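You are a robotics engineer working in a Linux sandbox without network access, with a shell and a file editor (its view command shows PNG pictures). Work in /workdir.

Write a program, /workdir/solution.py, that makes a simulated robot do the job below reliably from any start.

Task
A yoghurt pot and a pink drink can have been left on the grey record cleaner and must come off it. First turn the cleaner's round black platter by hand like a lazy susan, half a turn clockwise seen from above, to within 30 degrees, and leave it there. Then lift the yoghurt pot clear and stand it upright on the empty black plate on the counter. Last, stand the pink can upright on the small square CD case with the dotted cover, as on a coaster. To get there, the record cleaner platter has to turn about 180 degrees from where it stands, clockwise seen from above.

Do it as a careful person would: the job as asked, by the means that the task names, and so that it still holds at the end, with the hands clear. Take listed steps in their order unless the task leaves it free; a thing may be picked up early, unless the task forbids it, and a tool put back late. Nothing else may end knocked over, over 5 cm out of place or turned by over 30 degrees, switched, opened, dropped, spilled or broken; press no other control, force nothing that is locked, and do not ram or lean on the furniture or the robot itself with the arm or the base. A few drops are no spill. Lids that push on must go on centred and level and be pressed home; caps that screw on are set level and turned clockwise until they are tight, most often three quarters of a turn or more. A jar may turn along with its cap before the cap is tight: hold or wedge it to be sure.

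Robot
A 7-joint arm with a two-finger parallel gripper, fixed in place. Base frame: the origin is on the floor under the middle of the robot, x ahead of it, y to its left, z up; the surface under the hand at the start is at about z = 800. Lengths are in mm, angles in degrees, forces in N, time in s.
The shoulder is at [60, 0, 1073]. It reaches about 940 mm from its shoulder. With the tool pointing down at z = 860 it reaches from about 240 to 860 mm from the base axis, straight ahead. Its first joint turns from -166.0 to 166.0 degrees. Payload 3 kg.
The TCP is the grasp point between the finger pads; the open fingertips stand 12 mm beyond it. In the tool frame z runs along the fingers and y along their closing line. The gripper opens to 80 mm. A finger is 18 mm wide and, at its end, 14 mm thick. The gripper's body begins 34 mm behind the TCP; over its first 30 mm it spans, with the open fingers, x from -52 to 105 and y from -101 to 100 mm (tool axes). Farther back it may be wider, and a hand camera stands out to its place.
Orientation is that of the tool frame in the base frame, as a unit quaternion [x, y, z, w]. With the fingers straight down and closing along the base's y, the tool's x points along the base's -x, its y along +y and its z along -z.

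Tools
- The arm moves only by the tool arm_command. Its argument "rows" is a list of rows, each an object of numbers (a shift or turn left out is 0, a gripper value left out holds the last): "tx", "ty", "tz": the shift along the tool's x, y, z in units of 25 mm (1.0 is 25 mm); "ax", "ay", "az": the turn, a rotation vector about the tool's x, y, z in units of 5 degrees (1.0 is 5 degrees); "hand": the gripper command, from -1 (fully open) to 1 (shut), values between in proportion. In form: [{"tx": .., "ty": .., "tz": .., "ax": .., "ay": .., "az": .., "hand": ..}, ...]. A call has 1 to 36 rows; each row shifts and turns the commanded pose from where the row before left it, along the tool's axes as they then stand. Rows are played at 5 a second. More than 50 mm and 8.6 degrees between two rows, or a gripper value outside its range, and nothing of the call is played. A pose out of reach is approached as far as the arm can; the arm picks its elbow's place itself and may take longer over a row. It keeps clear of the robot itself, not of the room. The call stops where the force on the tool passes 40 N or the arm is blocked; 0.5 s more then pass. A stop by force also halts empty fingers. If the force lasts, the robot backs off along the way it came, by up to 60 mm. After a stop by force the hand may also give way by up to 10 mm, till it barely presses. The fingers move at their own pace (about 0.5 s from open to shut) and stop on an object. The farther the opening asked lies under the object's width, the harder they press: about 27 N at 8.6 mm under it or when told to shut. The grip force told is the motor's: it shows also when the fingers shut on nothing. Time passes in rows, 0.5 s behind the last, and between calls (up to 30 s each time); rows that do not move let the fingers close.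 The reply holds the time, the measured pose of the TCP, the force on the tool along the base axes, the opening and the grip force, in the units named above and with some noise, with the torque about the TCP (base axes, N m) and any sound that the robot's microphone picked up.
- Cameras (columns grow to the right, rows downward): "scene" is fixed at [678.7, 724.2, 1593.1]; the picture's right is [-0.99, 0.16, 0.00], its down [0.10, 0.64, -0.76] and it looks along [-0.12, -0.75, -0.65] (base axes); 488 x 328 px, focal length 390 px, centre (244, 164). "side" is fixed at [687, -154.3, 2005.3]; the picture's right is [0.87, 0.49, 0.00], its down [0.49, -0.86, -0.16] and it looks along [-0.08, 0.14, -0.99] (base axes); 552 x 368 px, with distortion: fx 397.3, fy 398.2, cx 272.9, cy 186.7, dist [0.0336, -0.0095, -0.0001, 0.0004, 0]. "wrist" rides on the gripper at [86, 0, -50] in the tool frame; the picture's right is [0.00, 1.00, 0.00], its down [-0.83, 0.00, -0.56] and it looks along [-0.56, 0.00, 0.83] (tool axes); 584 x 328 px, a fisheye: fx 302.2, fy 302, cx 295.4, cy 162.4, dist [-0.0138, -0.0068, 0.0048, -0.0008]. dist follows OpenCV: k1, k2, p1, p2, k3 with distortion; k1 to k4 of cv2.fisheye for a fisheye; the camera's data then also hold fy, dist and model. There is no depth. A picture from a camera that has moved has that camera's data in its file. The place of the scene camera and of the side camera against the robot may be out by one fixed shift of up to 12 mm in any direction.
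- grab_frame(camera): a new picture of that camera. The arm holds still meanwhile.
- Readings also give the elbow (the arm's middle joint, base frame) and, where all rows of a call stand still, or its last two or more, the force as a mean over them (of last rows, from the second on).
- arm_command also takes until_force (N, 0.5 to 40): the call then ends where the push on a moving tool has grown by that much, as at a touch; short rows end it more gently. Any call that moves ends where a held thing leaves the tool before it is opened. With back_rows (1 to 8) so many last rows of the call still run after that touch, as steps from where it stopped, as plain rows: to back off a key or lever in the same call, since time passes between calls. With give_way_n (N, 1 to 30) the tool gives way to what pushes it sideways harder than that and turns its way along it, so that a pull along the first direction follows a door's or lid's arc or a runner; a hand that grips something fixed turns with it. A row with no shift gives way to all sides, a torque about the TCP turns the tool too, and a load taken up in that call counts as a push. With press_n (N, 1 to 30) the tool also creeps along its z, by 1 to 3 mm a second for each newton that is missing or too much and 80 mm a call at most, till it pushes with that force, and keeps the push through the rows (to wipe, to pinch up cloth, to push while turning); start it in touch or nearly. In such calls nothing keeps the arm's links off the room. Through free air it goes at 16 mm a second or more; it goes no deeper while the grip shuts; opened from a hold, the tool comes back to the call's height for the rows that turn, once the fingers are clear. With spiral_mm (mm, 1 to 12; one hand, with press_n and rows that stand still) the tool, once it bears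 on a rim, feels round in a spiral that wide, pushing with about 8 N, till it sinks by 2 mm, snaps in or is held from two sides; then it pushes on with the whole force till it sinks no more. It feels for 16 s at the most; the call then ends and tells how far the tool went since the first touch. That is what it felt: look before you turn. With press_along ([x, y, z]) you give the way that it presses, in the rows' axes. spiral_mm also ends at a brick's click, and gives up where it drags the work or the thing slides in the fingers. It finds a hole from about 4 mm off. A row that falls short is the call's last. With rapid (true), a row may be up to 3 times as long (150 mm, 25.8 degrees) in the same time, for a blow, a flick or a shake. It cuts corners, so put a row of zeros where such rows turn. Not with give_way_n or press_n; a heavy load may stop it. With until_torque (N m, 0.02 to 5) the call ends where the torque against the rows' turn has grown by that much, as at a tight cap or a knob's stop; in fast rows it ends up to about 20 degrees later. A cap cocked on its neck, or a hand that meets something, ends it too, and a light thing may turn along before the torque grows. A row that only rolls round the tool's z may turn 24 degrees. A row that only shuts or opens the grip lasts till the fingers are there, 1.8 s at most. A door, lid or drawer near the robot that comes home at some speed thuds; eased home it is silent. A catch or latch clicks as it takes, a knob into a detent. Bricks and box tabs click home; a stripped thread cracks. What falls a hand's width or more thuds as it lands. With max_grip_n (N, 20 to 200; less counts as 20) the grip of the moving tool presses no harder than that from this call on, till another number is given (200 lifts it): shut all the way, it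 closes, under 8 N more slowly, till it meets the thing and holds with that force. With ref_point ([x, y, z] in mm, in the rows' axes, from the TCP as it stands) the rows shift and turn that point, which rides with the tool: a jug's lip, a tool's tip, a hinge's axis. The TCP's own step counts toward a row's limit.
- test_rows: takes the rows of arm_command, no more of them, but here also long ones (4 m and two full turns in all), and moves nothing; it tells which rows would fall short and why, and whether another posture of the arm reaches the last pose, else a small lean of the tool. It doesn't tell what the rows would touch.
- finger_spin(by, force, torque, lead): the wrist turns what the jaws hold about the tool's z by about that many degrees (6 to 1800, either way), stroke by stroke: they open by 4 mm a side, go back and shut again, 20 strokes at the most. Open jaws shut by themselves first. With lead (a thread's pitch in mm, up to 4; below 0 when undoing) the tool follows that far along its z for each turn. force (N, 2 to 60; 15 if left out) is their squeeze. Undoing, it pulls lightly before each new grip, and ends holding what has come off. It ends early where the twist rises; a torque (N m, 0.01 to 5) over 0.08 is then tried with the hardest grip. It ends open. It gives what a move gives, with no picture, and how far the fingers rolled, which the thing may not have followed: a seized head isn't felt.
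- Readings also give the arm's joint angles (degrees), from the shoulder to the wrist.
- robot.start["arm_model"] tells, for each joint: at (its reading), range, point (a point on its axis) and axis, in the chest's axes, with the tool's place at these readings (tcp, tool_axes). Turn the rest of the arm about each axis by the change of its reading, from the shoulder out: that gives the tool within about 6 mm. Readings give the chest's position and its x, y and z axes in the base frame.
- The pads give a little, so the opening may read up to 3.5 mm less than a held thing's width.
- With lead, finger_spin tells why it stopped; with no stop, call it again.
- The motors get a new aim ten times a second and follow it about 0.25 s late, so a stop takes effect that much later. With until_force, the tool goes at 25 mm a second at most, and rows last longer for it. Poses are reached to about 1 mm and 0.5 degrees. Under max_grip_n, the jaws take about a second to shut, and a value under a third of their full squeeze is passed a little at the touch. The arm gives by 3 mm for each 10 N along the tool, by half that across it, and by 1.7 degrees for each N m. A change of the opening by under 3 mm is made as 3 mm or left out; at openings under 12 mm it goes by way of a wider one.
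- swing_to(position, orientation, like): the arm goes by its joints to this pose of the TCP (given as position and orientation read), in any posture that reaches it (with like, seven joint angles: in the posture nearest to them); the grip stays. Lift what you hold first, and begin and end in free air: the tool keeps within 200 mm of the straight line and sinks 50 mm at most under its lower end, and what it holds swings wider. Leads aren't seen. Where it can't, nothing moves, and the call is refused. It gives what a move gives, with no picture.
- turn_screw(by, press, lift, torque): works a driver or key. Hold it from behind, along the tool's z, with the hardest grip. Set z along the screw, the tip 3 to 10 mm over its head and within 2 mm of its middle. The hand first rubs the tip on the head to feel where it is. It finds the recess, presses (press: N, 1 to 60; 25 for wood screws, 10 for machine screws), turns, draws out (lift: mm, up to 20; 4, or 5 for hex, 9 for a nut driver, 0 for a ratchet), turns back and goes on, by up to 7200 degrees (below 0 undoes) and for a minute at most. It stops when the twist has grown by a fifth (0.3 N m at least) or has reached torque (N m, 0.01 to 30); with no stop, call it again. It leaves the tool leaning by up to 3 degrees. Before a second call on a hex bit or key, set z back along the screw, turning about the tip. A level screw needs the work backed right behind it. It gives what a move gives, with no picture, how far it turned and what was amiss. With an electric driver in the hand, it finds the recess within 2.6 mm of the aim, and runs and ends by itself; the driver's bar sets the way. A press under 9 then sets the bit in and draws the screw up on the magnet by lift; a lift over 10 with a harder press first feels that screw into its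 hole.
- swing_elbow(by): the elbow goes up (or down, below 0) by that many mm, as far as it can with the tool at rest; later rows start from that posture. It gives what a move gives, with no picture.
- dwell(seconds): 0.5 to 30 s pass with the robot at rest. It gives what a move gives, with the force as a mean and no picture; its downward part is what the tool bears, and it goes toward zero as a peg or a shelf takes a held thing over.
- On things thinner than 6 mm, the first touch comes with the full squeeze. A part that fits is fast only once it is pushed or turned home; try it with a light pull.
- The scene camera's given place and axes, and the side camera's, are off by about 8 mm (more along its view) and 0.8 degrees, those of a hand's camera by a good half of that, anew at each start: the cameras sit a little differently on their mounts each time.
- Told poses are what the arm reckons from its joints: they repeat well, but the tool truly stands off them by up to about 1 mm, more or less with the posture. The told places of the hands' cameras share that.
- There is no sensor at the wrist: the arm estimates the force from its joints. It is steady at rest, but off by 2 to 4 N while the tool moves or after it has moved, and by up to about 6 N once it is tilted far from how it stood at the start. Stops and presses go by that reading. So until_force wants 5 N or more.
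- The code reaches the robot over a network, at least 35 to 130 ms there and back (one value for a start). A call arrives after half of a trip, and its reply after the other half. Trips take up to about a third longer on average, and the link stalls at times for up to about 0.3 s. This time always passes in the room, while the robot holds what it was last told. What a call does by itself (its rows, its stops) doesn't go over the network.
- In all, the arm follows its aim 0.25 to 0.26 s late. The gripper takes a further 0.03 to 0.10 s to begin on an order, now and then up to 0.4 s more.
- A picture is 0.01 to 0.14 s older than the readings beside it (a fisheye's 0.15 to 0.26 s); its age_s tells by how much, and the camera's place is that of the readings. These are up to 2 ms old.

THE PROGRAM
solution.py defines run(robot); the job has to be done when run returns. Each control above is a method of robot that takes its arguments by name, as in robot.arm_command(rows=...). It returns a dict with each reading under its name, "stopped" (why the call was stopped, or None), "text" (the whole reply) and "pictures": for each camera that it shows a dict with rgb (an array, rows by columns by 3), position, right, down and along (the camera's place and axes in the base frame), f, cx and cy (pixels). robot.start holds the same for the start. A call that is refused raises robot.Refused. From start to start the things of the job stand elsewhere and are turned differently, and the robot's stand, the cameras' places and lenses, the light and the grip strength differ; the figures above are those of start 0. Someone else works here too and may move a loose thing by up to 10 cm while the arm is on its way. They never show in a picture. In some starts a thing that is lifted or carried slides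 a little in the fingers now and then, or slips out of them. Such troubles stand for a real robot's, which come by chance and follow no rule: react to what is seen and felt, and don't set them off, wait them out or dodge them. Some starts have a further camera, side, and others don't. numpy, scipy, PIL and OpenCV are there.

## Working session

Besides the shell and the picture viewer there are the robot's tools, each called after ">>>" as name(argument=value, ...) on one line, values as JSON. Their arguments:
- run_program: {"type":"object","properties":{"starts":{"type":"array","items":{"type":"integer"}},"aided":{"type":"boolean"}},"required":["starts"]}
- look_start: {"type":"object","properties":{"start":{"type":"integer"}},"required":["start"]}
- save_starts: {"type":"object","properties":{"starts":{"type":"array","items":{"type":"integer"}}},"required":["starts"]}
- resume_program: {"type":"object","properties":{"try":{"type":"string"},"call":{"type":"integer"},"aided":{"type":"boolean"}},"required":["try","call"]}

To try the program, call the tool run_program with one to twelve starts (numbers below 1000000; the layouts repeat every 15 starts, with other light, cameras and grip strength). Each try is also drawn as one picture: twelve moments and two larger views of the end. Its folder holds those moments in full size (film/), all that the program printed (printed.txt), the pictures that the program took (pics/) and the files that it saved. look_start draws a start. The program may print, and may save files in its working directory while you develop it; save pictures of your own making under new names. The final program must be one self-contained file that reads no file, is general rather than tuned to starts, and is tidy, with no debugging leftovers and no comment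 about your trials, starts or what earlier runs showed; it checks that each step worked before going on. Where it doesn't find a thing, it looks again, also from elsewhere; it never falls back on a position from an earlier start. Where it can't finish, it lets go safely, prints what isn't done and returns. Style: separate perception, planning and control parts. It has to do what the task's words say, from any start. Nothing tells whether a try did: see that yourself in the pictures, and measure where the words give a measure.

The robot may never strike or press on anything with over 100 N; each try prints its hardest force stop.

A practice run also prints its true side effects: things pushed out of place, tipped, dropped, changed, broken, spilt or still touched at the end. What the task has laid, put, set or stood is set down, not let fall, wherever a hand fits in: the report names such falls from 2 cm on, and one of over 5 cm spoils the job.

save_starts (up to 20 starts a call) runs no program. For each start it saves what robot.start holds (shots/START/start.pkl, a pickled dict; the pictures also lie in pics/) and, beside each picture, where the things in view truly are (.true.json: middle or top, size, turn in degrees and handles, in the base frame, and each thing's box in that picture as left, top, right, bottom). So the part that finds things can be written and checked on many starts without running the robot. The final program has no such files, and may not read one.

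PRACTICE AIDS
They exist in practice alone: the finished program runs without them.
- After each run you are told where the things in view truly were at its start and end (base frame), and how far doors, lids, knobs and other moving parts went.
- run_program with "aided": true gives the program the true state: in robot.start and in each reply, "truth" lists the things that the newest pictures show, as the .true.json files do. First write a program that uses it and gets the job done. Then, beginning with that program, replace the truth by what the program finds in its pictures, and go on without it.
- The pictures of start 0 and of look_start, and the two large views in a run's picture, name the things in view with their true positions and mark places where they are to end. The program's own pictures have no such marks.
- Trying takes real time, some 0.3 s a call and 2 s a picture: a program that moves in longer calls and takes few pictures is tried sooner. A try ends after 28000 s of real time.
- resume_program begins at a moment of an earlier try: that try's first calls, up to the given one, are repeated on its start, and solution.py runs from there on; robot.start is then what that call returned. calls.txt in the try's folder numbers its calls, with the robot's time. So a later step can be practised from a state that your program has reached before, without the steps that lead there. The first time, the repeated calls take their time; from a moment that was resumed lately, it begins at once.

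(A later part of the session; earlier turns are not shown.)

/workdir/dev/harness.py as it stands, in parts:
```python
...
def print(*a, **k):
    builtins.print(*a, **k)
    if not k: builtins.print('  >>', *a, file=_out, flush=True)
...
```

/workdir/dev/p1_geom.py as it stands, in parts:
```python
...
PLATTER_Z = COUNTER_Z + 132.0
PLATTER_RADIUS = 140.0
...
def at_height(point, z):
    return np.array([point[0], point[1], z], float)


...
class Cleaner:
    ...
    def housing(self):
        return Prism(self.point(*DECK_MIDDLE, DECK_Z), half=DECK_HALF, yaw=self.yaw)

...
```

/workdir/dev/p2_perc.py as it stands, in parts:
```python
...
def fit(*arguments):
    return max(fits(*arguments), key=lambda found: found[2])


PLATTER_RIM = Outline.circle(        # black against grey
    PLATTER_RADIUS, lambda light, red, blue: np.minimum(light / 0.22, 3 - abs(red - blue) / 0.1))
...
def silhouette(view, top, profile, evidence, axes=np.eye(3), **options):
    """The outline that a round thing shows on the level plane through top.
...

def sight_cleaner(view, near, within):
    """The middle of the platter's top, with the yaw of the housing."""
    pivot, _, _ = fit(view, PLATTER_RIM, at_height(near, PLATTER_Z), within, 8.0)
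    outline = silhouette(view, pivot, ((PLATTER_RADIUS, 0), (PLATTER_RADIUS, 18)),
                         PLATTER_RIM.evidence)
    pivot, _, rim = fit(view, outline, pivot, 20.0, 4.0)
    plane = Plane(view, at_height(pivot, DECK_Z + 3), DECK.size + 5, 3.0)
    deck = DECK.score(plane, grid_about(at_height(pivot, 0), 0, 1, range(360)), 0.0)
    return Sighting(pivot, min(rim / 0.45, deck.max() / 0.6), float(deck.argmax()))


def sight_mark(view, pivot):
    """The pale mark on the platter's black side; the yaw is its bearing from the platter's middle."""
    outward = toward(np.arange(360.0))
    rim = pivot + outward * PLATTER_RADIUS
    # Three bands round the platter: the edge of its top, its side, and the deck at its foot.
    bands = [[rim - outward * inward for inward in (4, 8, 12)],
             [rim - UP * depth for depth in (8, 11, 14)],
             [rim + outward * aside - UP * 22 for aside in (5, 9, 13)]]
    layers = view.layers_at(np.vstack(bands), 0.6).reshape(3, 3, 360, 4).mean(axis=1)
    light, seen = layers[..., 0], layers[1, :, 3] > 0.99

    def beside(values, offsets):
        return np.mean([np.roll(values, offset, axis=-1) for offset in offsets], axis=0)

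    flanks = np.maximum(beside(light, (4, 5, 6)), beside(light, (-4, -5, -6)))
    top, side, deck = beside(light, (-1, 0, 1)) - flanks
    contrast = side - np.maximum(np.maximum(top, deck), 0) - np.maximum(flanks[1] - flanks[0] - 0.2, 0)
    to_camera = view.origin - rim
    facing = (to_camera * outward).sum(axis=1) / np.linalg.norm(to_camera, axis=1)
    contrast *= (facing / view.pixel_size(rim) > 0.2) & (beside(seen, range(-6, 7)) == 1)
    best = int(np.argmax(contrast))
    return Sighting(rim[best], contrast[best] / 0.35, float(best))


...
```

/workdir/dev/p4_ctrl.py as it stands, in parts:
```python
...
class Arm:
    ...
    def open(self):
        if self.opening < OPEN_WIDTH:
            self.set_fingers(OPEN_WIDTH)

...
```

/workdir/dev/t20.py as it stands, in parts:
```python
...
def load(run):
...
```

```bash
cd /workdir && cat dev/p5_job.py dev/harness.py build.sh dev/mkprobe.sh dev/perturb.py dev/spin.py
```

```text
# ----------------------------------------------------------------------------------------------
# The job
# ----------------------------------------------------------------------------------------------

HALF_TURN, TURN_AIM, TURN_PLAY = 180.0, 10.0, 22.0
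NEARBY = 140.0              # how far from its last place a thing is looked for first
UNMOVED = 8.0               # a thing that is seen within this of its last place hasn't been moved
HOVER = 25.0                # a held item is lifted and lowered slowly over this height
SIDES = ((-90, 14), (-180, 34), (60, 14), (0, 0))       # roll and tip of the hand for a look
RIM_SIDES = (100, 120, 150, 180, 210, 240, 270)         # whence the platter's side is looked at


class Job:
    """The steps of the job; each raises Setback where it doesn't work out."""

    def __init__(self, robot):
        self.arm = Arm(robot)
        self.reach = self.arm.reach
        self.eyes = Eyes(robot, self.arm)
        self.scene = Scene()
        self.hold = None
        self.taken_from = None
        self.platter = Platter(None, {})
        self.placed = {POT: False, CAN: False}

    @property
    def turn_left(self):
        return HALF_TURN - self.platter.turned

    @property
    def items_left(self):
        return [item for item, placed in self.placed.items() if not placed]

    def left_to_do(self):
        steps = [f"stand the {item.name} on the {item.goal}" for item in self.items_left]
        if abs(self.turn_left) > TURN_PLAY:
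            steps.insert(0, "turn the platter half a turn clockwise")
        return steps

    # Getting about

    def go(self, end):
        """Bring the hand to a pose, or as near over it as is clear."""
        self.note_empty_hand()
        self.arm.right_elbow()
        way = plan_travel(self.reach, self.arm.pose, end, self.scene.obstacles(), self.hold)
        if way is None:
            raise Setback("there is no clear way for the hand")
        self.arm.move(*way, precision=8.0 if self.hold else 3.0)

    def views_from(self, poses):
        """Views from these poses, one by one; those that the hand can't get to are left out."""
        for pose in poses:
            with reported():
                self.go(pose)
                yield self.eyes.look(self.hold)

    def views_of(self, target):
        """Views of a place from several sides, the handiest first."""
        sides = sorted(SIDES, key=lambda side: abs(side[0] - self.arm.roll))
        return self.views_from(viewpoint(self.reach, target, *side, 360.0) for side in sides)

    def sweep(self, near):
        """Views of the whole counter from high up."""
        ahead = self.reach.bearing(near)
        return self.views_from(self.reach.pose(ahead + offset, 480.0, 1240.0, lean_out=-10)
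                               for offset in (0, 40, -40, -75))

    def views_all_over(self, near):
        return itertools.chain(self.eyes.from_afar(), self.sweep(near))

    # Finding things

    def survey(self):
        """Calibrate the hand's camera, and find all the things and how the platter stands."""
        scene, views, here = self.scene, self.eyes.at_start(), self.arm.pose.position
        if not (scene.note_cleaner(views, self.reach.shoulder, 1000.0)
                or any(scene.note_cleaner([v], here, 700.0) for v in self.views_all_over(here))):
            raise Setback("the record cleaner was not found")
        views = self.calibrate(views[:1])
        pivot = scene.cleaner.pivot
        if not (scene.note_cleaner(views[1:], pivot, NEARBY)
                or any(scene.note_cleaner([v], pivot, NEARBY) for v in self.views_of(pivot))):
            raise Setback("the record cleaner was not found from close by")
        for item, offset in ((POT, (-300, -100)), (CAN, (0, -500))):
            near = scene.cleaner.point(*offset, COUNTER_Z)
            if not scene.note_goal(item, views[1:], near, 330.0):
                self.find_goal(item, near)
        glimpses = [sight_mark(view, scene.cleaner.pivot) for view in views[1:]]
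        mark = self.find_mark([max(glimpses, key=lambda glimpse: glimpse.belief).yaw])
        self.platter = Platter(mark, self.find_riders())

    def calibrate(self, views):
        """Look over the cleaner and the counter till the views tell the camera's mount."""
        point = self.scene.cleaner.point
        rounds = [[(point(-280, -80, COUNTER_Z), 0, 12, 520),
                   (point(-60, 0, DECK_Z), -60, 8, 400),
                   (point(-120, 60, DECK_Z), -120, 18, 400),
                   (point(-100, -430, COUNTER_Z), -180, 34, 470),
                   (point(0, 0, PLATTER_Z), -180, 34, 360)],
                  [(point(-120, -160, DECK_Z), -180, 40, 330),
                   (point(-120, -160, DECK_Z), -90, 10, 330),
                   (point(-120, 0, DECK_Z), 0, 0, 380),
                   (point(0, 0, PLATTER_Z), -170, 30, 340)]]
        for stations in rounds:
            views = views + list(self.views_from(viewpoint(self.reach, *s) for s in stations))
            if self.eyes.calibrate(views):
                return views
        raise Setback("the hand's camera could not be calibrated")

    def find_goal(self, item, near):
        """Look for an item's goal all over the counter."""
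        if not any(self.scene.note_goal(item, [v], near, 600.0) for v in self.views_all_over(near)):
            raise Setback(f"the {item.goal} was not found")

    def find_item(self, item, near):
        """Look for a standing item about a place, then farther afield; returns the view of it."""
        for views, within in ((self.views_of(near), 1.5 * NEARBY), (self.sweep(near), 450.0)):
            for view in views:
                if self.scene.note_item(item, view, near, within):
                    return view
        raise Setback(f"the {item.name} was not found standing anywhere")

    def find_riders(self):
        """Look at the cleaner till the items yet to be moved are seen; returns those that ride."""
        scene, missing = self.scene, self.items_left
        for view in self.views_of(scene.cleaner.pivot) if missing else ():
            scene.note_cleaner([view], scene.cleaner.pivot, NEARBY, unless_within=15.0)
            missing = [item for item in missing
                       if not scene.note_item(item, view, scene.cleaner.pivot, NEARBY)]
            if not missing:
                break
        for item in missing:
            self.find_item(item, scene.cleaner.pivot)
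        return scene.riders()

    def find_mark(self, likely):
        """Look round the platter for its mark; returns that one's bearing, or None.

        A glint can look like the mark, so it has to be at a likely bearing or be seen twice.
        """
        cleaner = self.scene.cleaner
        sides = sorted(RIM_SIDES, key=lambda side: abs(wrap(cleaner.yaw + side - likely[0])))
        for view in self.views_from(rim_viewpoint(self.reach, cleaner, side) for side in sides):
            found = best_sighting(sight_mark, [view], cleaner.pivot)
            if found and any(abs(wrap(found.yaw - angle)) < 5 for angle in likely):
                return found.yaw
            if found:
                likely = likely + [found.yaw]
        return None

    # Turning the platter

    def turn_platter(self):
        """Stroke the platter round till it is seen half a turn from how it stood."""
        for _ in range(12):
            if abs(self.turn_left) <= TURN_AIM or self.platter.is_upset(self.find_riders()):
                self.measure_turn()
                if abs(self.turn_left) <= TURN_AIM:
                    break
            stroke = (plan_stroke(self.reach, self.scene, self.turn_left, margin=14.0)
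                      or plan_stroke(self.reach, self.scene, self.turn_left, margin=6.0))
            if stroke is None:
                break
            with reported():
                self.platter.turned += self.drag(stroke)
        self.arm.open()
        if abs(self.turn_left) > TURN_PLAY:
            raise Setback(f"the platter has turned by {self.platter.turned:.0f} degrees")

    def measure_turn(self):
        """Look how far the platter has turned."""
        platter, mark = self.platter, None
        if platter.first_mark is not None:
            turns = platter.turn_by_riders(self.scene.riders()), platter.turned
            mark = self.find_mark([platter.first_mark - turn for turn in turns])
        platter.correct(mark, self.find_riders())

    def drag(self, stroke):
        """Press the fingertips on the platter and draw it along; returns the hand's turn."""
        first, pivot = stroke.poses[0], self.scene.cleaner.pivot
        self.arm.shut()
        self.go(first.shifted(UP * 200))
        view = self.eyes.look()
        for item in self.items_left:
            foot = self.scene.feet[item]
            self.scene.note_item(item, view, foot, NEARBY)
            if span(self.scene.feet[item] - foot) > 1.5 * UNMOVED:
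                raise Setback(f"the {item.name} has been moved")
        self.arm.move(first.shifted(UP * HEADROOM), first.shifted(UP * 12))
        touched = self.arm.touch_down(first.shifted(-UP * 8), first.position[2])
        level = UP * (self.arm.pose.position[2] - first.position[2])
        if not touched or level[2] > 7:
            raise Setback("the fingers did not meet the platter")
        self.arm.play([pose.shifted(level) for pose in [first] + stroke.poses], press_n=8.0)
        driven = bearing(first.position - pivot) - bearing(self.arm.pose.position - pivot)
        with reported():
            self.arm.move(self.arm.pose.shifted(UP * 25), step=10.0, precision=12.0)
        return wrap(driven, stroke.turn / 2)

    # Moving an item

    def transfer(self, item):
        """Stand an item on its goal, and take it up again till it is seen well on it."""
        for attempt in range(10):
            with reported():
                if not self.hold:
                    if self.platter.is_upset({item: self.scene.offset(item)}):
                        self.turn_platter()
                    self.pick(item)
                    self.lift(mind_slide=item is CAN and attempt < 5)
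                self.put()
            self.note_empty_hand()
            if not self.hold and self.is_placed(item):
                return
        raise Setback(f"the {item.name} could not be stood on the {item.goal}")

    def note_empty_hand(self):
        """If the held item has left the fingers, expect it under them."""
        if self.hold and not self.arm.holding:
            foot = self.hold.foot(self.arm.pose)
            self.scene.feet[self.hold.item] = at_height(foot, self.scene.level_at(foot))
            self.hold = None
            self.arm.open()

    def is_placed(self, item):
        """Look whether an item stands well on its goal."""
        scene, self.placed[item] = self.scene, False
        view = self.find_item(item, scene.feet[item])
        view.blank_out(item_points(item, scene.feet[item]))
        scene.note_goal(item, [view], scene.goals[item], NEARBY)
        self.placed[item] = scene.miss(item) <= item.play
        return self.placed[item]

    def pick(self, item):
        scene, foot = self.scene, self.scene.feet[item]
        grasp = plan_grasp(self.reach, item, foot, scene.goals[item], scene.obstacles(but=[item]))
        if grasp is None:
            raise Setback(f"the {item.name} can't be reached")
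        hold, roll = grasp
        pose = hold.pose(self.reach, foot, roll)
        back = -pose.axes[:, 2] * APPROACH
        self.go(pose.shifted(back + UP * 70))
        for _ in range(2):
            seen = scene.note_item(item, self.eyes.look(), foot, NEARBY)
            if not seen or span(scene.feet[item] - foot) > UNMOVED:
                raise Setback(f"the {item.name} is not where it was")
            pose = hold.pose(self.reach, scene.feet[item], roll)
            self.arm.move(pose.shifted(back))
        if self.arm.feel(pose, step=5.0, force=8.0):
            raise Setback(f"the fingers met something on the way to the {item.name}")
        if not self.arm.grasp(item):
            self.arm.open()
            raise Setback(f"the fingers did not get the {item.name}")
        self.hold, self.taken_from = hold, scene.feet.pop(item)

    def lift(self, mind_slide):
        """Raise the held item a little; a can that slides down is put back for a new grip."""
        pose = self.arm.pose
        before = self.eyes.held_can_depth() if mind_slide else None
        self.arm.move(pose.shifted(UP * HOVER), step=10.0, precision=8.0)
        after = self.eyes.held_can_depth() if before else None
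        if after and before - after > 3.0:
            self.set_down(pose)
            raise Setback(f"the {CAN.name} has slid in the fingers")

    def station(self, foot):
        """The hand's pose for standing the held item at foot."""
        _, pose = plan_set_down(self.reach, self.hold, foot, self.scene.obstacles(), self.arm.roll)
        if pose is None:
            raise Setback(f"there is no room for the hand to set the {self.hold.item.name} down")
        return pose

    def put(self):
        """Carry the held item to its goal, see that this is still there, and leave it on it."""
        scene, item = self.scene, self.hold.item
        goal = scene.goals[item]
        pose = self.station(goal)
        # A hand that leans camera up sees its goal past the item only from some way back.
        back = toward(pose.heading) * (100.0 if self.hold.tip > 20 else 0.0)
        self.go(pose.shifted(UP * 130 - back))
        if not scene.note_goal(item, [self.eyes.look(self.hold)], goal, NEARBY):
            self.find_goal(item, goal)
            raise Setback(f"the {item.goal} was not in sight")
        if span(scene.goals[item] - goal) > 3 * UNMOVED:
            raise Setback(f"the {item.goal} has been moved")
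        pose = self.station(scene.goals[item])
        self.arm.move(pose.shifted(UP * 55), pose.shifted(UP * HOVER), step=35.0)
        self.set_down(pose)

    def set_down(self, pose):
        """Lower the held item from just above a pose till it bears, and leave it there."""
        if not self.arm.holding:
            raise Setback(f"the {self.hold.item.name} has slipped out")
        if not self.arm.touch_down(pose.shifted(-UP * 6), pose.position[2]):
            raise Setback(f"the {self.hold.item.name} met nothing to stand on")
        self.release()

    def release(self):
        self.arm.open()
        self.note_empty_hand()
        pose = self.arm.pose
        self.arm.move(pose.shifted(-pose.axes[:, 2] * APPROACH), step=15.0)

    def withdraw(self):
        """End with empty hands, clear of everything; a held item goes back to where it was."""
        self.note_empty_hand()
        if self.hold:
            with reported():
                pose = self.station(self.taken_from)
                self.go(pose.shifted(UP * HOVER))
                self.set_down(pose)
        with reported():
            self.note_empty_hand()
            if self.hold:
                pose = self.arm.pose
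                self.arm.feel(pose.shifted(UP * (COUNTER_Z - 5.0 - self.hold.foot(pose)[2])))
                self.release()
            self.arm.open()
            self.go(self.arm.pose.with_height(max(self.arm.pose.position[2], 1150.0)))


@contextmanager
def reported():
    """Tell of a setback and carry on."""
    try:
        yield
    except Setback as setback:
        print(f"Setback: {setback}.")


def run(robot):
    job = Job(robot)
    with reported():
        job.survey()
        job.turn_platter()
        job.transfer(POT)
        job.transfer(CAN)
        job.turn_platter()
        if not job.is_placed(POT):
            job.transfer(POT)
    job.withdraw()
    if job.left_to_do():
        print(f"Not done: {'; '.join(job.left_to_do())}.")
    else:
        print(f"Done; the platter has turned by {job.platter.turned:.0f} degrees.")


# ---- development harness ----
import pickle, traceback
_run, _best = run, best_sighting
_LOG, _T = [], {}
_NAMES = {'sight_pot': 'yoghurt pot', 'sight_can': 'drink can', 'sight_plate': 'side plate', 'sight_case': 'compact disc case', 'sight_cleaner': 'record cleaner platter'}
_out = open('trace.txt', 'w')
def _p(*a): print(*a, file=_out, flush=True)
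def _truth(rep):
    for t in rep.get('truth') or []:
        old = _T.get(t['name'])
        if old and t['name'] in _NAMES.values() and (np.abs(np.subtract(old['centre'], t['centre'])).max() > 2 or abs(old.get('tilt', 0) - t.get('tilt', 0)) > 2):
            _p('      TRUE', t['name'], old['centre'], '->', t['centre'], 'tilt', t.get('tilt'))
        if old and 'platter' in t['name'] and abs(old['now'] - t['now']) > .5: _p('      TRUE platter', t['now'])
        _T[t['name']] = t
def best_sighting(sight, views, *where):
    ss = [sight(v, *where) for v in views]; t = _T.get(_NAMES.get(sight.__name__))
    _p('   ', sight.__name__, ' | '.join(f"{s.belief:.2f} {np.round(s.position).tolist()} {s.yaw:.0f}" + (f" err {np.round((s.position - t['centre'])[:2], 1).tolist()}" if t else '') for s in ss))
    return max((s for s in ss if s.belief >= 1), key=lambda s: s.belief, default=None)
class _Spy:
    def __init__(s, r):
        s.r, s.start, s.Refused, s.last, s.n = r, r.start, r.Refused, r.start, 0; _truth(r.start); _LOG.append(dict(r.start))
    def __getattr__(s, name):
        def call(**kw):
            rep = getattr(s.r, name)(**kw); s.n += 1
            if name == 'grab_frame':
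                _p(s.n, 'look', kw['camera']); _truth(rep)
                _LOG.append({**rep, **{k: s.last[k] for k in ('position', 'orientation', 'grip_width', 'time')}, 'call': s.n, 'known': dict(_T)})
            elif 'time' in rep:
                s.last = rep
                _p(s.n, name[:3], len(kw.get('rows', [])), {k: v for k, v in kw.items() if k != 'rows'} or '', 't', rep['time'], rep['position'], 'F', rep['force'], 'w', rep['grip_width'], 'gf', rep['grip_force'], 'q', np.round(rep['joint angles']).astype(int).tolist(), (rep['stopped'] or '').replace('the force on the tool changed by as much as was asked','TOUCH').split('; the commanded')[0][:150], [l for l in rep['text'].split('\n') if 'sound' in l or 'heard' in l] or '')
            return rep
        return call
_me, _pc = mount_error, Platter.correct
def _correct(self, mark, riders):
    was = self.turned; _pc(self, mark, riders); _p('    turn', round(was, 1), '->', round(self.turned, 1), 'mark', mark, 'true', _T.get('record cleaner platter', {}).get('now'))
Platter.correct = _correct
def mount_error(v):
    r = _me(v); _p('    mount', np.round(r[0], 2), r[1]); return r
_cd = can_depth
def can_depth(v, pads):
    r = _cd(v, pads); t = _T.get('drink can'); _p('    depth', r, 'true', t and round(t['centre'][2] + 57.5 - pads[2], 1)); return r
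import builtins
def print(*a, **k):
    builtins.print(*a, **k)
    if not k: builtins.print('  >>', *a, file=_out, flush=True)
def run(robot):
    try: _run(_Spy(robot))
    finally: pickle.dump(_LOG, open('log.pkl', 'wb'))
cd /workdir; cat dev/p0_head.py dev/p1_geom.py dev/p2_perc.py dev/p3_plan.py dev/p4_ctrl.py dev/p5_job.py > solution.py
[ "$1" = dev ] && cat dev/harness.py >> solution.py
[ -n "$2" ] && cat dev/$2.py >> solution.py
python3 -c "import runpy; runpy.run_path('solution.py')"
cd /workdir; cat dev/p0_head.py dev/p1_geom.py dev/p2_perc.py dev/p3_plan.py dev/p4_ctrl.py dev/p5_job.py $1 > solution.py

# ---- development: a wrong memory stands for a thing that has been moved ----
_rng, _once = np.random.default_rng(), set()
def _wrap_job(name, spoil):
    plain = getattr(Job, name)
    def spoiled(self, *a, **k):
        key = (name, self.hold.item.name if self.hold else getattr(a[0], 'name', '') if a else '')
        if key not in _once:
            _once.add(key)
            if _rng.random() < 0.7: spoil(self, *a)
        return plain(self, *a, **k)
    setattr(Job, name, spoiled)
def _shift(): return toward(_rng.uniform(0, 360)) * _rng.uniform(25, 100)
def _spoil_goal(self):
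    by = _shift(); self.scene.goals[self.hold.item] = self.scene.goals[self.hold.item] + by; _p('  ## goal', np.round(by))
def _spoil_item(self, item):
    for _ in range(200):
        by = _shift(); new = self.scene.feet[item] + by
        if span(new - self.scene.cleaner.pivot) < 105 and all(span(new - f) > 75 for i, f in self.scene.feet.items() if i is not item):
            self.scene.feet[item] = new; _p('  ## item', item.name, np.round(by)); return
_wrap_job('put', _spoil_goal); _wrap_job('pick', _spoil_item)

# ---- development: a stroke that the program doesn't count stands for a spin of the platter ----
_rng2, _plain_pick, _spun = np.random.default_rng(), Job.pick, []
_victim = (POT, CAN)[_rng2.integers(2)]
def _pick(self, item):
    if item is _victim and not _spun:
        _spun.append(1); feet = dict(self.scene.feet)
        stroke = plan_stroke(self.reach, self.scene, _rng2.choice([-1, 1]) * _rng2.uniform(25, 150), margin=14.0)
        if stroke:
            _p('  ## spin', round(stroke.turn)); self.drag(stroke); self.arm.open()
            self.go(self.arm.pose.with_height(1150.0))
            for v in self.views_from(rim_viewpoint(self.reach, self.scene.cleaner, s) for s in RIM_SIDES): pass
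            self.scene.feet = feet
    return _plain_pick(self, item)
Job.pick = _pick
```

```bash
cd /workdir && cat dev/t20.py dev/t23.py dev/t28.py; ls runs | tail -30; ls runs/021_start401
```

```text
import re
exec(open('dev/ev.py').read())
def load(run):
    L=pickle.load(open(run+'/log.pkl','rb'))
    m=re.findall(r'mount \[(.*?)\]',open(run+'/trace.txt').read())
    err=np.array(m[-1].split(),float)
    out=[]
    for e in L[1:]:
        if 'wrist' not in e['pictures']: continue
        T={t['name']:t for t in e['truth']}
        if 'record cleaner platter' not in T: continue
        v=wview(e).remount(err)
        K=e['known']
        for n,it in (('yoghurt pot',POT),('drink can',CAN)):
            if n in K: v.blank_out(item_points(it,np.array(K[n]['centre'])-UP*it.height/2))
        out.append((e['call'],v,T['record cleaner platter'],K))
    return out
def disc(v,pivot,angle,cell=0.6,half=150):
    t=np.arange(-half,half,cell)
    g=np.stack(np.meshgrid(t,-t,[0.]),-1)[:,:,0]
    P=g@yaw_matrix(-angle).T+pivot
    px=v.project(P).astype(np.float32)
    im=cv2.remap(v.rgb,px,None,cv2.INTER_LINEAR); ok=cv2.remap(v.clear,px,None,cv2.INTER_LINEAR)>.99
    return im,ok
if __name__=='__main__':
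    run=sys.argv[1]
    tiles=[]
    for call,v,p,K in load(run):
        pivot=np.array(p['pivot'])
        im,ok=disc(v,pivot,p['now'])
        if ok.mean()<0.5: continue
        g=np.log(im.mean(-1)+12)
        w=ok.astype(np.float32)
        hp=cv2.GaussianBlur(g,(0,0),1.5)-cv2.GaussianBlur(g*w,(0,0),15)/(cv2.GaussianBlur(w,(0,0),15)+1e-6)
        t=np.clip(128+hp*900,0,255).astype(np.uint8)*ok
        t=cv2.cvtColor(t.astype(np.uint8),cv2.COLOR_GRAY2BGR)
        cv2.putText(t,f"{call} a{p['now']:.0f} px{v.pixel_size(pivot):.2f}",(5,20),0,.7,(0,0,255),2)
        tiles.append(t)
    tiles=tiles[:12]
    while len(tiles)%4: tiles.append(np.zeros_like(tiles[0]))
    cv2.imwrite('v/disc.png',np.vstack([np.hstack(tiles[i:i+4]) for i in range(0,len(tiles),4)]))
exec(open('dev/t20.py').read().split("if __name__")[0])
pos,neg=[],[]
for run in sorted(glob.glob(sys.argv[1])):
  yaw=None
  D=load(run)
  for call,v,p,K in D:
    if 'record cleaner' in K: yaw=K['record cleaner']['yaw']+90
  for call,v,p,K in D:
    pivot=np.array(p['pivot'])+np.r_[np.random.randn(2)*1.0,0]
    a=-90.+yaw-p['now']; d=toward(a); m=pivot+d*140-UP*11
    ray=v.origin-m; q=(ray@d)/np.linalg.norm(ray)/v.pixel_size(m)
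    vis=all(inview(v,pivot+toward(a+o)*140-UP*z) for o in (-7,0,7) for z in (8,14))
    s=sight_mark(v,pivot); e=wrap(s.yaw-a)
    if vis and q>.21: pos.append((round(s.belief,2),round(e,1),round(q,2),run[-3:],call))
    if abs(e)>4: neg.append((round(s.belief,2),round(wrap(s.yaw-yaw)),run[-3:],call))
f=lambda L:[tuple(x if isinstance(x,str) else float(x) for x in t) for t in L]
print(len(pos),'low pos',f(sorted(pos)[:25])); print('errs',np.percentile([abs(p[1]) for p in pos],[50,90,100]), np.percentile([p[0] for p in pos],[10,50,90]))
print(len(neg),'high neg',f(sorted(neg)[::-1][:25]))
import re
exec(open('dev/ev.py').read())
# lying-can detector on logged views; draws the fit
tiles=[]
for run in sorted(glob.glob(sys.argv[1])):
    L=pickle.load(open(run+'/log.pkl','rb'))
    err=np.array(re.findall(r'mount \[(.*?)\]',open(run+'/trace.txt').read())[-1].split(),float)
    for e in L[1:]:
        c=[t for t in e['truth'] if t['name']=='drink can']
        if 'wrist' not in e['pictures'] or not c or c[0]['tilt']<60 or c[0]['centre'][2]<800 or 55<e['grip_width']<70: continue
        v=wview(e).remount(err); m=np.array(c[0]['centre']); lev=800 if m[2]<850 else m[2]-33
        if not inview(v,m): continue
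        t0=time.time(); s=sight_lying_can(v,at_height(m+[40,-30,0],lev),float(sys.argv[2])); 
        print(run[-3:],e['call'],f'{s.belief:.2f}',np.round(s.position-m)[:2],round(s.yaw),'true',c[0]['yaw'],c[0]['tilt'],f'{time.time()-t0:.1f}s px{v.pixel_size(m):.2f}')
        im=np.array(v.rgb,np.uint8)[...,::-1].copy(); mid=s.position+UP*33
        body=mid+np.vstack([toward(np.arange(0.,360,4))*r-UP*(d-57.5) for r,d in CAN_PROFILE])@laid(s.yaw).T
        u=v.project(m); im=cv2.resize(im,None,fx=2,fy=2)
        cv2.polylines(im,[cv2.convexHull(np.round(v.project(body)*2+.5).astype(np.int32))],True,(0,255,0),1)
        cv2.circle(im,tuple(np.round(v.project(mid+toward(s.yaw)*50+UP*30)*2).astype(int).tolist()),5,(255,0,0),-1)
        im=cv2.getRectSubPix(im,(300,300),tuple((u*2).tolist())); cv2.putText(im,f"{run[-3:]}:{e['call']} {s.belief:.1f}",(5,14),0,.5,(0,255,255),1); tiles.append(im)
tiles=tiles[:24]
while len(tiles)%6: tiles.append(tiles[0]*0)
cv2.imwrite('v/a.png',np.vstack([np.hstack(tiles[i:i+6]) for i in range(0,len(tiles),6)]))
017_start27
018_start200
018_start201
018_start202
018_start203
018_start204
018_start205
018_start206
018_start207
018_start208
018_start209
018_start210
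018_start211
019_start300
019_start302
019_start305
019_start308
019_start312
019_start314
020_start314
021_start400
021_start401
021_start402
021_start403
021_start404
021_start405
022_start401
023_start401
024_start401
025_start401
calls.txt
film
film.png
log.pkl
pics
printed.txt
solution.py
trace.txt
```

```bash
cd /workdir && cat dev/ev.py && bash build.sh && time python3 dev/t23.py 'runs/021_*' && time python3 dev/t23.py 'runs/019_*'
```

```text
import sys,pickle,time,json,glob
exec(''.join(open(f'dev/{n}.py').read() for n in ('p0_head','p1_geom','p2_perc')))
def wview(r):
    p=Pose.from_reading(r['position'],r['orientation']); w=r.get('grip_width',80)
    hid=[p.to_base(f) for f in finger_points(w)]
    return View(r['pictures']['wrist'],hid)
def inview(v,P):
    u=v.project(np.array(P,float)); h,w=v.clear.shape
    return 0<u[0]<w-1 and 0<u[1]<h-1 and v.clear[int(u[1]),int(u[0])]>0
41 low pos [(1.7200000286102295, 0.0, 0.61, '402', 12.0), (1.75, 0.0, 0.64, '403', 12.0), (1.7799999713897705, 0.2, 0.64, '403', 135.0), (1.7999999523162842, -2.1, 0.39, '405', 37.0), (1.8799999952316284, -0.1, 0.43, '401', 65.0), (1.9299999475479126, -1.2, 0.28, '402', 27.0), (1.9600000381469727, -1.5, 0.37, '401', 37.0), (2.0299999713897705, 1.0, 0.39, '400', 8.0), (2.049999952316284, -0.4, 0.25, '404', 68.0), (2.0899999141693115, 1.0, 0.42, '403', 8.0), (2.1600000858306885, -1.4, 0.25, '404', 87.0), (2.25, 0.0, 0.4, '405', 8.0), (2.299999952316284, -0.1, 0.43, '401', 84.0), (2.319999933242798, 0.0, 0.41, '402', 8.0), (2.3399999141693115, -0.2, 0.36, '404', 113.0), (2.4000000953674316, -0.7, 0.27, '400', 73.0), (2.440000057220459, 0.0, 0.41, '401', 8.0), (2.4700000286102295, 0.0, 0.59, '404', 12.0), (2.4800000190734863, -1.4, 0.34, '404', 166.0), (2.490000009536743, 1.0, 0.39, '404',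 8.0), (2.509999990463257, 0.0, 0.61, '401', 12.0), (2.5199999809265137, 0.0, 0.57, '400', 12.0), (2.690000057220459, 0.0, 0.6, '405', 12.0), (2.7899999618530273, -0.8, 0.38, '400', 100.0), (2.819999933242798, -0.3, 0.63, '403', 95.0)]
errs [0.4 1.4 2.1] [1.88       2.50999999 3.31999993]
272 high neg [(1.5199999809265137, -114.0, '401', 141.0), (1.5, -133.0, '402', 19.0), (0.699999988079071, -128.0, '402', 93.0), (0.6899999976158142, -144.0, '404', 94.0), (0.4000000059604645, -144.0, '401', 32.0), (0.4000000059604645, -151.0, '405', 100.0), (0.38999998569488525, 168.0, '402', 81.0), (0.38999998569488525, -108.0, '405', 77.0), (0.3799999952316284, -74.0, '404', 100.0), (0.3400000035762787, -124.0, '403', 82.0), (0.33000001311302185, -113.0, '402', 101.0), (0.3199999928474426, -109.0, '405', 30.0), (0.3199999928474426, -129.0, '403', 30.0), (0.3100000023841858, -131.0, '403', 63.0), (0.28999999165534973, -111.0, '401', 80.0), (0.2800000011920929, -105.0, '403', 61.0), (0.27000001072883606, -127.0, '403', 137.0), (0.25999999046325684, -103.0, '401', 61.0), (0.25, 155.0, '403', 57.0), (0.23999999463558197, -132.0, '400', 88.0), (0.23000000417232513, 137.0, '401', 89.0), (0.23000000417232513, -131.0, '403', 2.0), (0.20999999344348907, 65.0, '401', 52.0), (0.20000000298023224, 160.0, '405', 89.0), (0.20000000298023224, 73.0, '405', 87.0)]
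8 low pos [(0.3100000023841858, 1.2, 0.29, '312', 25.0), (2.0899999141693115, 0.0, 0.41, '314', 8.0), (2.1700000762939453, 0.0, 0.42, '308', 8.0), (2.2100000381469727, 0.0, 0.42, '312', 8.0), (2.25, 1.0, 0.41, '305', 8.0), (2.2799999713897705, 0.0, 0.41, '302', 8.0), (2.5799999237060547, 0.0, 0.42, '300', 8.0), (2.7200000286102295, -0.1, 0.28, '308', 23.0)]
errs [0.   1.06 1.2 ] [1.55599992 2.23000002 2.62199996]
160 high neg [(0.8899999856948853, -132.0, '302', 2.0), (0.3199999928474426, -147.0, '314', 24.0), (0.18000000715255737, -109.0, '308', 15.0), (0.18000000715255737, -148.0, '312', 48.0), (0.17000000178813934, 159.0, '312', 44.0), (0.17000000178813934, -126.0, '314', 2.0), (0.14000000059604645, -167.0, '308', 2.0), (0.12999999523162842, -129.0, '305', 26.0), (0.12999999523162842, -163.0, '305', 24.0), (0.11999999731779099, 128.0, '314', 16.0), (0.11999999731779099, -93.0, '312', 33.0), (0.10999999940395355, -176.0, '300', 2.0), (0.09000000357627869, -94.0, '308', 31.0), (0.09000000357627869, -119.0, '305', 2.0), (0.07999999821186066, -137.0, '312', 2.0), (0.07000000029802322, 169.0, '305', 46.0), (0.05999999865889549, -166.0, '312', 42.0), (0.03999999910593033, -151.0, '302', 25.0), (0.019999999552965164, -156.0, '312', 39.0), (0.009999999776482582, -72.0, '300', 15.0), (0.009999999776482582, -113.0, '312', 17.0), (0.0, 0.0, '305', 79.0), (0.0, 0.0, '305', 77.0), (0.0, 0.0, '305', 71.0), (0.0, 0.0, '305', 68.0)]
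real	0m4.940s
user	0m4.344s
sys	0m0.690s

real	0m3.008s
user	0m2.765s
sys	0m0.367s
```

```bash
cd /workdir && grep -n "sight_mark\|turn \|## spin" runs/021_start404/trace.txt | head -60; diff <(sed -n '/^def sight_mark/,/^SIGHT_ITEM/p' dev_bak_021/p2_perc.py) <(sed -n '/^def sight_mark/,/^SIGHT_ITEM/p' dev/p2_perc.py); diff <(sed -n '/^def sight_mark/,/^SIGHT_ITEM/p' runs/021_start404/solution.py) <(sed -n '/^def sight_mark/,/^SIGHT_ITEM/p' dev/p2_perc.py)
```

```text
18:    sight_mark 2.20 [434.0, 651.0, 932.0] 314
92:    sight_mark 0.17 [209.0, 692.0, 932.0] 205
96:    sight_mark 0.55 [241.0, 854.0, 932.0] 133
99:    sight_mark 0.11 [271.0, 628.0, 932.0] 242
102:    sight_mark 0.86 [241.0, 854.0, 932.0] 133
105:    sight_mark 0.25 [382.0, 619.0, 932.0] 289
108:    sight_mark 0.12 [421.0, 640.0, 932.0] 307
111:    sight_mark 0.38 [336.0, 612.0, 932.0] 270
119:    turn 179.5 -> 180.5 mark None true 183.6
121:  ## spin 26
165:    sight_mark 0.08 [216.0, 824.0, 932.0] 149
168:    sight_mark 0.12 [213.0, 686.0, 932.0] 208
172:    sight_mark 0.07 [214.0, 684.0, 932.0] 209
175:    sight_mark 0.89 [317.0, 613.0, 932.0] 262
178:    sight_mark 0.22 [382.0, 619.0, 932.0] 289
181:    sight_mark 0.04 [268.0, 629.0, 932.0] 241
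184:    sight_mark 0.61 [454.0, 675.0, 932.0] 327
192:    turn 180.5 -> 206.6 mark None true 209.6
210:    sight_mark 0.86 [237.0, 850.0, 932.0] 135
213:    sight_mark 0.56 [237.0, 850.0, 932.0] 135
217:    sight_mark 0.16 [214.0, 684.0, 932.0] 209
220:    sight_mark 0.12 [268.0, 629.0, 932.0] 241
223:    sight_mark 0.09 [400.0, 627.0, 932.0] 297
226:    sight_mark 0.08 [466.0, 699.0, 932.0] 338
229:    sight_mark 0.07 [422.0, 641.0, 932.0] 308
237:    turn 179.6 -> 178.7 mark None true 181.8
294:    sight_mark 0.82 [241.0, 854.0, 932.0] 133
297:    sight_mark 0.50 [241.0, 854.0, 932.0] 133
301:    sight_mark 0.06 [200.0, 720.0, 932.0] 193
304:    sight_mark 0.06 [266.0, 630.0, 932.0] 240
307:    sight_mark 0.10 [384.0, 620.0, 932.0] 290
310:    sight_mark 0.06 [391.0, 623.0, 932.0] 293
313:    sight_mark 0.06 [434.0, 651.0, 932.0] 314
314:    turn 178.7 -> 178.7 mark None true 183.6
```

```bash
cd /workdir && sed -n '1,30p;88,104p' runs/021_start404/trace.txt | cut -c1-220; cat > dev/t29.py <<'EOF'
exec(open('dev/t20.py').read().split("if __name__")[0])
run='runs/021_start404'
D=load(run)
for call,v,p,K in D:
    if call in (68,87,113,166,71,12,8):
        print(call,p['pivot'],p['now'],[round(float(sight_mark(v,np.array(p['pivot'])+[dx,dy,0]).belief),2) for dx,dy in ((0,0),(2,0),(-2,0),(0,2),(0,-2),(3,-3),(-3,3))])
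EOF
python3 dev/t29.py
```

```text
    sight_cleaner 0.38 [375.0, -182.0, 932.0] 169 err [37.2, -930.5] | 1.46 [346.0, 774.0, 932.0] 46 err [8.0, 26.2] | 1.46 [332.0, 752.0, 932.0] 44 err [-6.0, 3.8]
1 arm 17  t 5.6 [156.4, 381.7, 1215.7] F [-0.2, 0.3, 1.0] w 80.0 gf 0.1 q [49, -24, 22, 118, 7, 96, -8]  
2 look wrist
3 arm 14  t 9.2 [342.9, 617.3, 1207.2] F [0.0, 0.9, 1.3] w 80.0 gf 0.0 q [53, 31, 24, 56, -19, 99, -60]  
4 look wrist
5 arm 15  t 12.9 [240.4, 707.2, 1220.7] F [-0.3, 0.4, -0.4] w 80.0 gf 0.1 q [61, 33, 32, 56, -34, 88, -112]  
6 look wrist
7 arm 19  t 17.5 [524.4, 346.8, 1181.0] F [-0.8, 1.1, 0.4] w 80.0 gf 0.0 q [21, -13, 15, 129, 7, 30, -185]  
8 look wrist
9 arm 18  t 21.9 [316.5, 710.5, 1202.5] F [0.5, 0.8, -0.3] w 80.0 gf 0.0 q [44, 20, 31, 88, -16, 42, -171]  
10 look wrist
    mount [ 0.93  2.32 -1.8  -0.37 -0.    0.06] 157
    sight_cleaner 1.53 [336.0, 752.0, 932.0] 46 err [-1.8, 3.5] | 1.40 [338.0, 748.0, 932.0] 45 err [0.0, 0.2] | 1.52 [338.0, 748.0, 932.0] 45 err [0.0, 0.0] | 1.37 [340.0, 745.0, 932.0] 45 err [2.2, -2.8] | 1.39 [339.0,
    sight_plate 1.60 [189.0, 364.0, 806.0] 0 err [2.3, 1.0] | 1.15 [188.0, 361.0, 806.0] 0 err [1.0, -1.8] | 1.33 [188.0, 362.0, 806.0] 0 err [0.8, -1.3] | 0.90 [-58.0, 792.0, 806.0] 0 err [-245.2, 428.7] | 0.43 [-13.0, 
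    sight_case 1.25 [810.0, 225.0, 810.0] 218 err [4.5, -0.3] | 0.31 [655.0, 699.0, 810.0] 198 err [-150.0, 473.7] | 0.55 [579.0, 112.0, 810.0] 208 err [-225.5, -113.3] | 1.32 [807.0, 224.0, 810.0] 219 err [1.5, -1.2] | 
11 arm 22  t 39.2 [487.4, 605.3, 1108.1] F [-0.6, 1.4, 0.8] w 80.0 gf 0.0 q [48, 39, 10, 57, -3, 84, -80]  
12 look wrist
    sight_mark 2.20 [434.0, 651.0, 932.0] 314
13 arm 11  t 42.3 [344.5, 641.6, 1201.9] F [0.6, 0.7, 0.2] w 80.0 gf 0.0 q [63, 32, 12, 56, -20, 94, -88]  
14 look wrist
    sight_cleaner 1.46 [339.0, 748.0, 932.0] 45 err [1.0, 0.5]
    sight_pot -0.17 [334.0, 754.0, 932.0] 0 err [-68.8, -14.1]
    sight_pot 1.64 [403.0, 770.0, 932.0] 0 err [-0.1, 1.8]
    sight_can -0.51 [342.0, 751.0, 932.0] 0 err [16.3, 61.9]
    sight_can 1.79 [325.0, 690.0, 932.0] 0 err [-0.5, 0.7]
15 arm 7  t 45.1 [344.2, 640.6, 1201.2] F [-0.1, 0.8, -0.2] w 80.0 gf 0.0 q [63, 31, 12, 57, -20, 93, -88]  
16 look wrist
    sight_cleaner 1.45 [339.0, 748.0, 932.0] 44 err [0.8, 0.0]
    sight_pot -0.15 [331.0, 747.0, 932.0] 0 err [-71.9, -20.7]
    sight_pot 1.64 [402.0, 770.0, 932.0] 0 err [-0.8, 1.8]
41 look wrist
      TRUE platter 183.6
      TRUE yoghurt pot [311.0, 686.0, 966.0] -> [272.0, 732.0, 966.0] tilt 0
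      TRUE drink can [301.0, 795.0, 989.0] -> [354.0, 806.0, 989.0] tilt 0
    sight_mark 0.17 [209.0, 692.0, 932.0] 205
42 arm 36  t 129.0 [28.9, 780.9, 1063.6] F [0.9, 1.2, 1.4] w 0.0 gf 20.1 q [79, 31, 19, 87, -37, 39, -133]  
43 arm 2  t 130.0 [28.6, 780.9, 1063.5] F [0.8, 1.2, 1.1] w 0.0 gf 20.3 q [79, 31, 19, 87, -37, 39, -133]  
44 look wrist
    sight_mark 0.55 [241.0, 854.0, 932.0] 133
45 arm 34  t 137.6 [190.4, 599.9, 1107.9] F [-0.8, 0.9, -0.3] w 0.0 gf 20.3 q [78, 8, 1, 104, -2, 65, 33]  
46 look wrist
    sight_mark 0.11 [271.0, 628.0, 932.0] 242
47 arm 33  t 145.0 [68.4, 869.3, 1064.6] F [-0.2, 0.8, -0.4] w 0.0 gf 19.8 q [82, 54, 20, 49, -36, 53, -141]  
48 look wrist
    sight_mark 0.86 [241.0, 854.0, 932.0] 133
49 arm 30  t 151.9 [286.2, 547.4, 1107.6] F [-0.3, 1.1, 0.8] w 0.0 gf 20.3 q [63, 4, 4, 109, 1, 63, -9]  
50 look wrist
8 [338.0, 748.0, 932.0] -0.0 [2.37, 1.96, 2.59, 2.59, 2.0, 0.9, 2.1]
12 [338.0, 748.0, 932.0] -0.0 [2.28, 1.7, 2.56, 2.61, 1.51, 0.26, 2.1]
68 [338.0, 748.0, 932.0] 209.6 [2.23, 2.37, 2.09, 1.04, 1.91, 0.56, 0.12]
87 [338.0, 748.0, 932.0] 209.6 [2.06, 2.19, 1.86, 0.84, 1.9, 0.49, 0.07]
113 [338.0, 748.0, 932.0] 181.8 [3.12, 3.06, 2.29, 2.2, 2.93, 1.01, 0.29]
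166 [338.0, 748.0, 932.0] 183.6 [2.84, 2.83, 2.19, 2.03, 2.69, 1.01, 0.28]
```

```bash
cd /workdir && python3 - <<'EOF'
import re
p='dev/p2_perc.py'; s=open(p).read()
s=s.replace('''def sight_cleaner(view, near, within):
    """The middle of the platter's top, with the yaw of the housing."""
    pivot, _, _ = fit(view, PLATTER_RIM, at_height(near, PLATTER_Z), within, 8.0)
    outline = silhouette(view, pivot, ((PLATTER_RADIUS, 0), (PLATTER_RADIUS, 18)),
                         PLATTER_RIM.evidence)
    pivot, _, rim = fit(view, outline, pivot, 20.0, 4.0)
''','''def fit_platter(view, pivot, within):
    outline = silhouette(view, pivot, ((PLATTER_RADIUS, 0), (PLATTER_RADIUS, 18)),
                         PLATTER_RIM.evidence)
    return fit(view, outline, pivot, within, within / 5)


def sight_cleaner(view, near, within):
    """The middle of the platter's top, with the yaw of the housing."""
    pivot, _, _ = fit(view, PLATTER_RIM, at_height(near, PLATTER_Z), within, 8.0)
    pivot, _, rim = fit_platter(view, pivot, 20.0)
''')
s=s.replace('''    """The pale mark on the platter's black side; the yaw is its bearing from the platter's middle."""
    outward''','''    """The pale mark on the platter's black side; the yaw is its bearing from the middle."""
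    pivot, _, _ = fit_platter(view, pivot, 8.0)
    outward''')
open(p,'w').write(s)
EOF
sed -i 's/np.random.randn(2)\*1.0/np.random.randn(2)*3.0/' dev/t23.py; sed -i 's/f=lambda L:\[tuple(x if isinstance(x,str) else float(x)/f=lambda L:[tuple(x if isinstance(x,str) else round(float(x),2)/' dev/t23.py
python3 dev/t29.py; time python3 dev/t23.py 'runs/021_*' && time python3 dev/t23.py 'runs/01[89]_*'
```

```text
8 [338.0, 748.0, 932.0] -0.0 [1.48, 1.57, 1.48, 1.33, 1.48, 1.38, 1.53]
12 [338.0, 748.0, 932.0] -0.0 [2.21, 2.14, 2.28, 2.16, 2.12, 2.1, 2.39]
68 [338.0, 748.0, 932.0] 209.6 [1.97, 1.94, 2.1, 2.06, 1.97, 1.94, 2.14]
87 [338.0, 748.0, 932.0] 209.6 [1.92, 1.92, 1.96, 1.99, 1.92, 2.02, 2.02]
113 [338.0, 748.0, 932.0] 181.8 [1.81, 1.92, 1.81, 1.81, 1.81, 2.17, 1.7]
166 [338.0, 748.0, 932.0] 183.6 [1.52, 1.62, 1.43, 1.43, 1.83, 1.71, 1.32]
41 low pos [(0.13, -32.0, 0.4, '405', 8.0), (0.27, -1.0, 0.42, '403', 8.0), (0.44, -1.0, 0.64, '403', 12.0), (0.49, -0.1, 0.38, '405', 37.0), (0.53, -1.7, 0.27, '400', 73.0), (0.67, 1.2, 0.39, '400', 100.0), (0.99, 0.0, 0.41, '401', 8.0), (1.02, 1.4, 0.41, '403', 37.0), (1.3, -1.0, 0.39, '400', 8.0), (1.33, -0.5, 0.37, '401', 37.0), (1.45, -1.4, 0.33, '404', 44.0), (1.46, -0.4, 0.53, '404', 48.0), (1.51, -1.0, 0.58, '400', 12.0), (1.56, 0.0, 0.39, '404', 8.0), (1.6, -0.4, 0.56, '405', 112.0), (1.66, -1.2, 0.36, '404', 113.0), (1.68, -0.2, 0.54, '404', 111.0), (1.79, -1.4, 0.35, '404', 166.0), (1.82, -0.7, 0.56, '405', 136.0), (1.85, -0.5, 0.58, '401', 107.0), (1.89, -2.4, 0.26, '404', 68.0), (1.97, 1.0, 0.41, '402', 8.0), (2.15, -2.4, 0.24, '404', 87.0), (2.16, 0.2, 0.63, '403', 135.0), (2.16, 0.9, 0.43, '401', 65.0)]
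errs [ 0.4  1.4 32. ] [0.52999997 1.88999999 3.30999994]
273 high neg [(0.83, -117.0, '401', 141.0), (0.8, -144.0, '404', 94.0), (0.7, -127.0, '402', 93.0), (0.5, -109.0, '405', 77.0), (0.45, -151.0, '405', 100.0), (0.43, -107.0, '405', 30.0), (0.38, 168.0, '402', 81.0), (0.36, 120.0, '401', 54.0), (0.35, -131.0, '403', 30.0), (0.33, 125.0, '405', 89.0), (0.33, -133.0, '403', 63.0), (0.33, -144.0, '401', 32.0), (0.32, 140.0, '402', 108.0), (0.32, -105.0, '403', 61.0), (0.3, -120.0, '405', 28.0), (0.28, -73.0, '404', 100.0), (0.28, -113.0, '402', 101.0), (0.27, -110.0, '401', 80.0), (0.26, 119.0, '403', 54.0), (0.25, 125.0, '405', 70.0), (0.25, -114.0, '403', 80.0), (0.25, -133.0, '403', 137.0), (0.24, 118.0, '401', 73.0), (0.23, 156.0, '403', 57.0), (0.23, 136.0, '401', 89.0)]
24 low pos [(0.25, 0.0, 0.21, '200', 15.0), (0.33, -2.0, 0.39, '208', 8.0), (0.44, -49.0, 0.42, '308', 8.0), (0.47, -1.0, 0.42, '300', 8.0), (1.13, 0.0, 0.41, '314', 8.0), (1.17, 0.0, 0.4, '209', 8.0), (1.18, 0.0, 0.41, '302', 8.0), (1.19, 0.0, 0.4, '200', 8.0), (1.27, -1.0, 0.42, '312', 8.0), (1.3, 0.0, 0.41, '207', 8.0), (1.4, -1.0, 0.41, '305', 8.0), (1.54, 0.0, 0.4, '205', 8.0), (1.6, 0.0, 0.39, '202', 8.0), (1.62, 0.0, 0.39, '203', 8.0), (1.83, 1.0, 0.42, '210', 8.0), (2.04, 0.0, 0.39, '206', 8.0), (2.08, 0.0, 0.41, '204', 8.0), (2.09, -1.0, 0.41, '211', 8.0), (2.34, 1.0, 0.41, '201', 8.0), (2.64, -0.1, 0.29, '308', 23.0), (2.66, -0.7, 0.28, '207', 23.0), (2.67, -0.5, 0.27, '203', 23.0), (2.68, -1.0, 0.23, '202', 23.0), (2.72, -0.8, 0.27, '312', 25.0)]
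errs [ 0.3  1.  49. ] [0.449      1.56999999 2.66700008]
391 high neg [(1.48, 128.0, '210', 24.0), (1.04, -132.0, '205', 2.0), (0.88, -132.0, '302', 2.0), (0.44, -139.0, '308', 8.0), (0.33, 133.0, '209', 16.0), (0.31, -166.0, '207', 41.0), (0.27, 112.0, '314', 16.0), (0.27, -109.0, '203', 31.0), (0.27, -148.0, '312', 48.0), (0.26, -127.0, '211', 30.0), (0.25, -158.0, '312', 42.0), (0.23, -123.0, '207', 15.0), (0.2, 175.0, '206', 2.0), (0.2, -118.0, '305', 26.0), (0.2, -154.0, '200', 24.0), (0.18, -134.0, '210', 2.0), (0.18, -158.0, '207', 43.0), (0.18, -166.0, '209', 2.0), (0.16, 152.0, '206', 24.0), (0.16, -122.0, '204', 2.0), (0.16, -162.0, '312', 44.0), (0.15, -134.0, '314', 2.0), (0.14, 168.0, '203', 2.0), (0.14, 152.0, '208', 2.0), (0.14, -167.0, '308', 2.0)]
real	0m23.490s
user	0m23.368s
sys	0m1.403s

real	0m31.252s
user	0m32.103s
sys	0m1.020s
```

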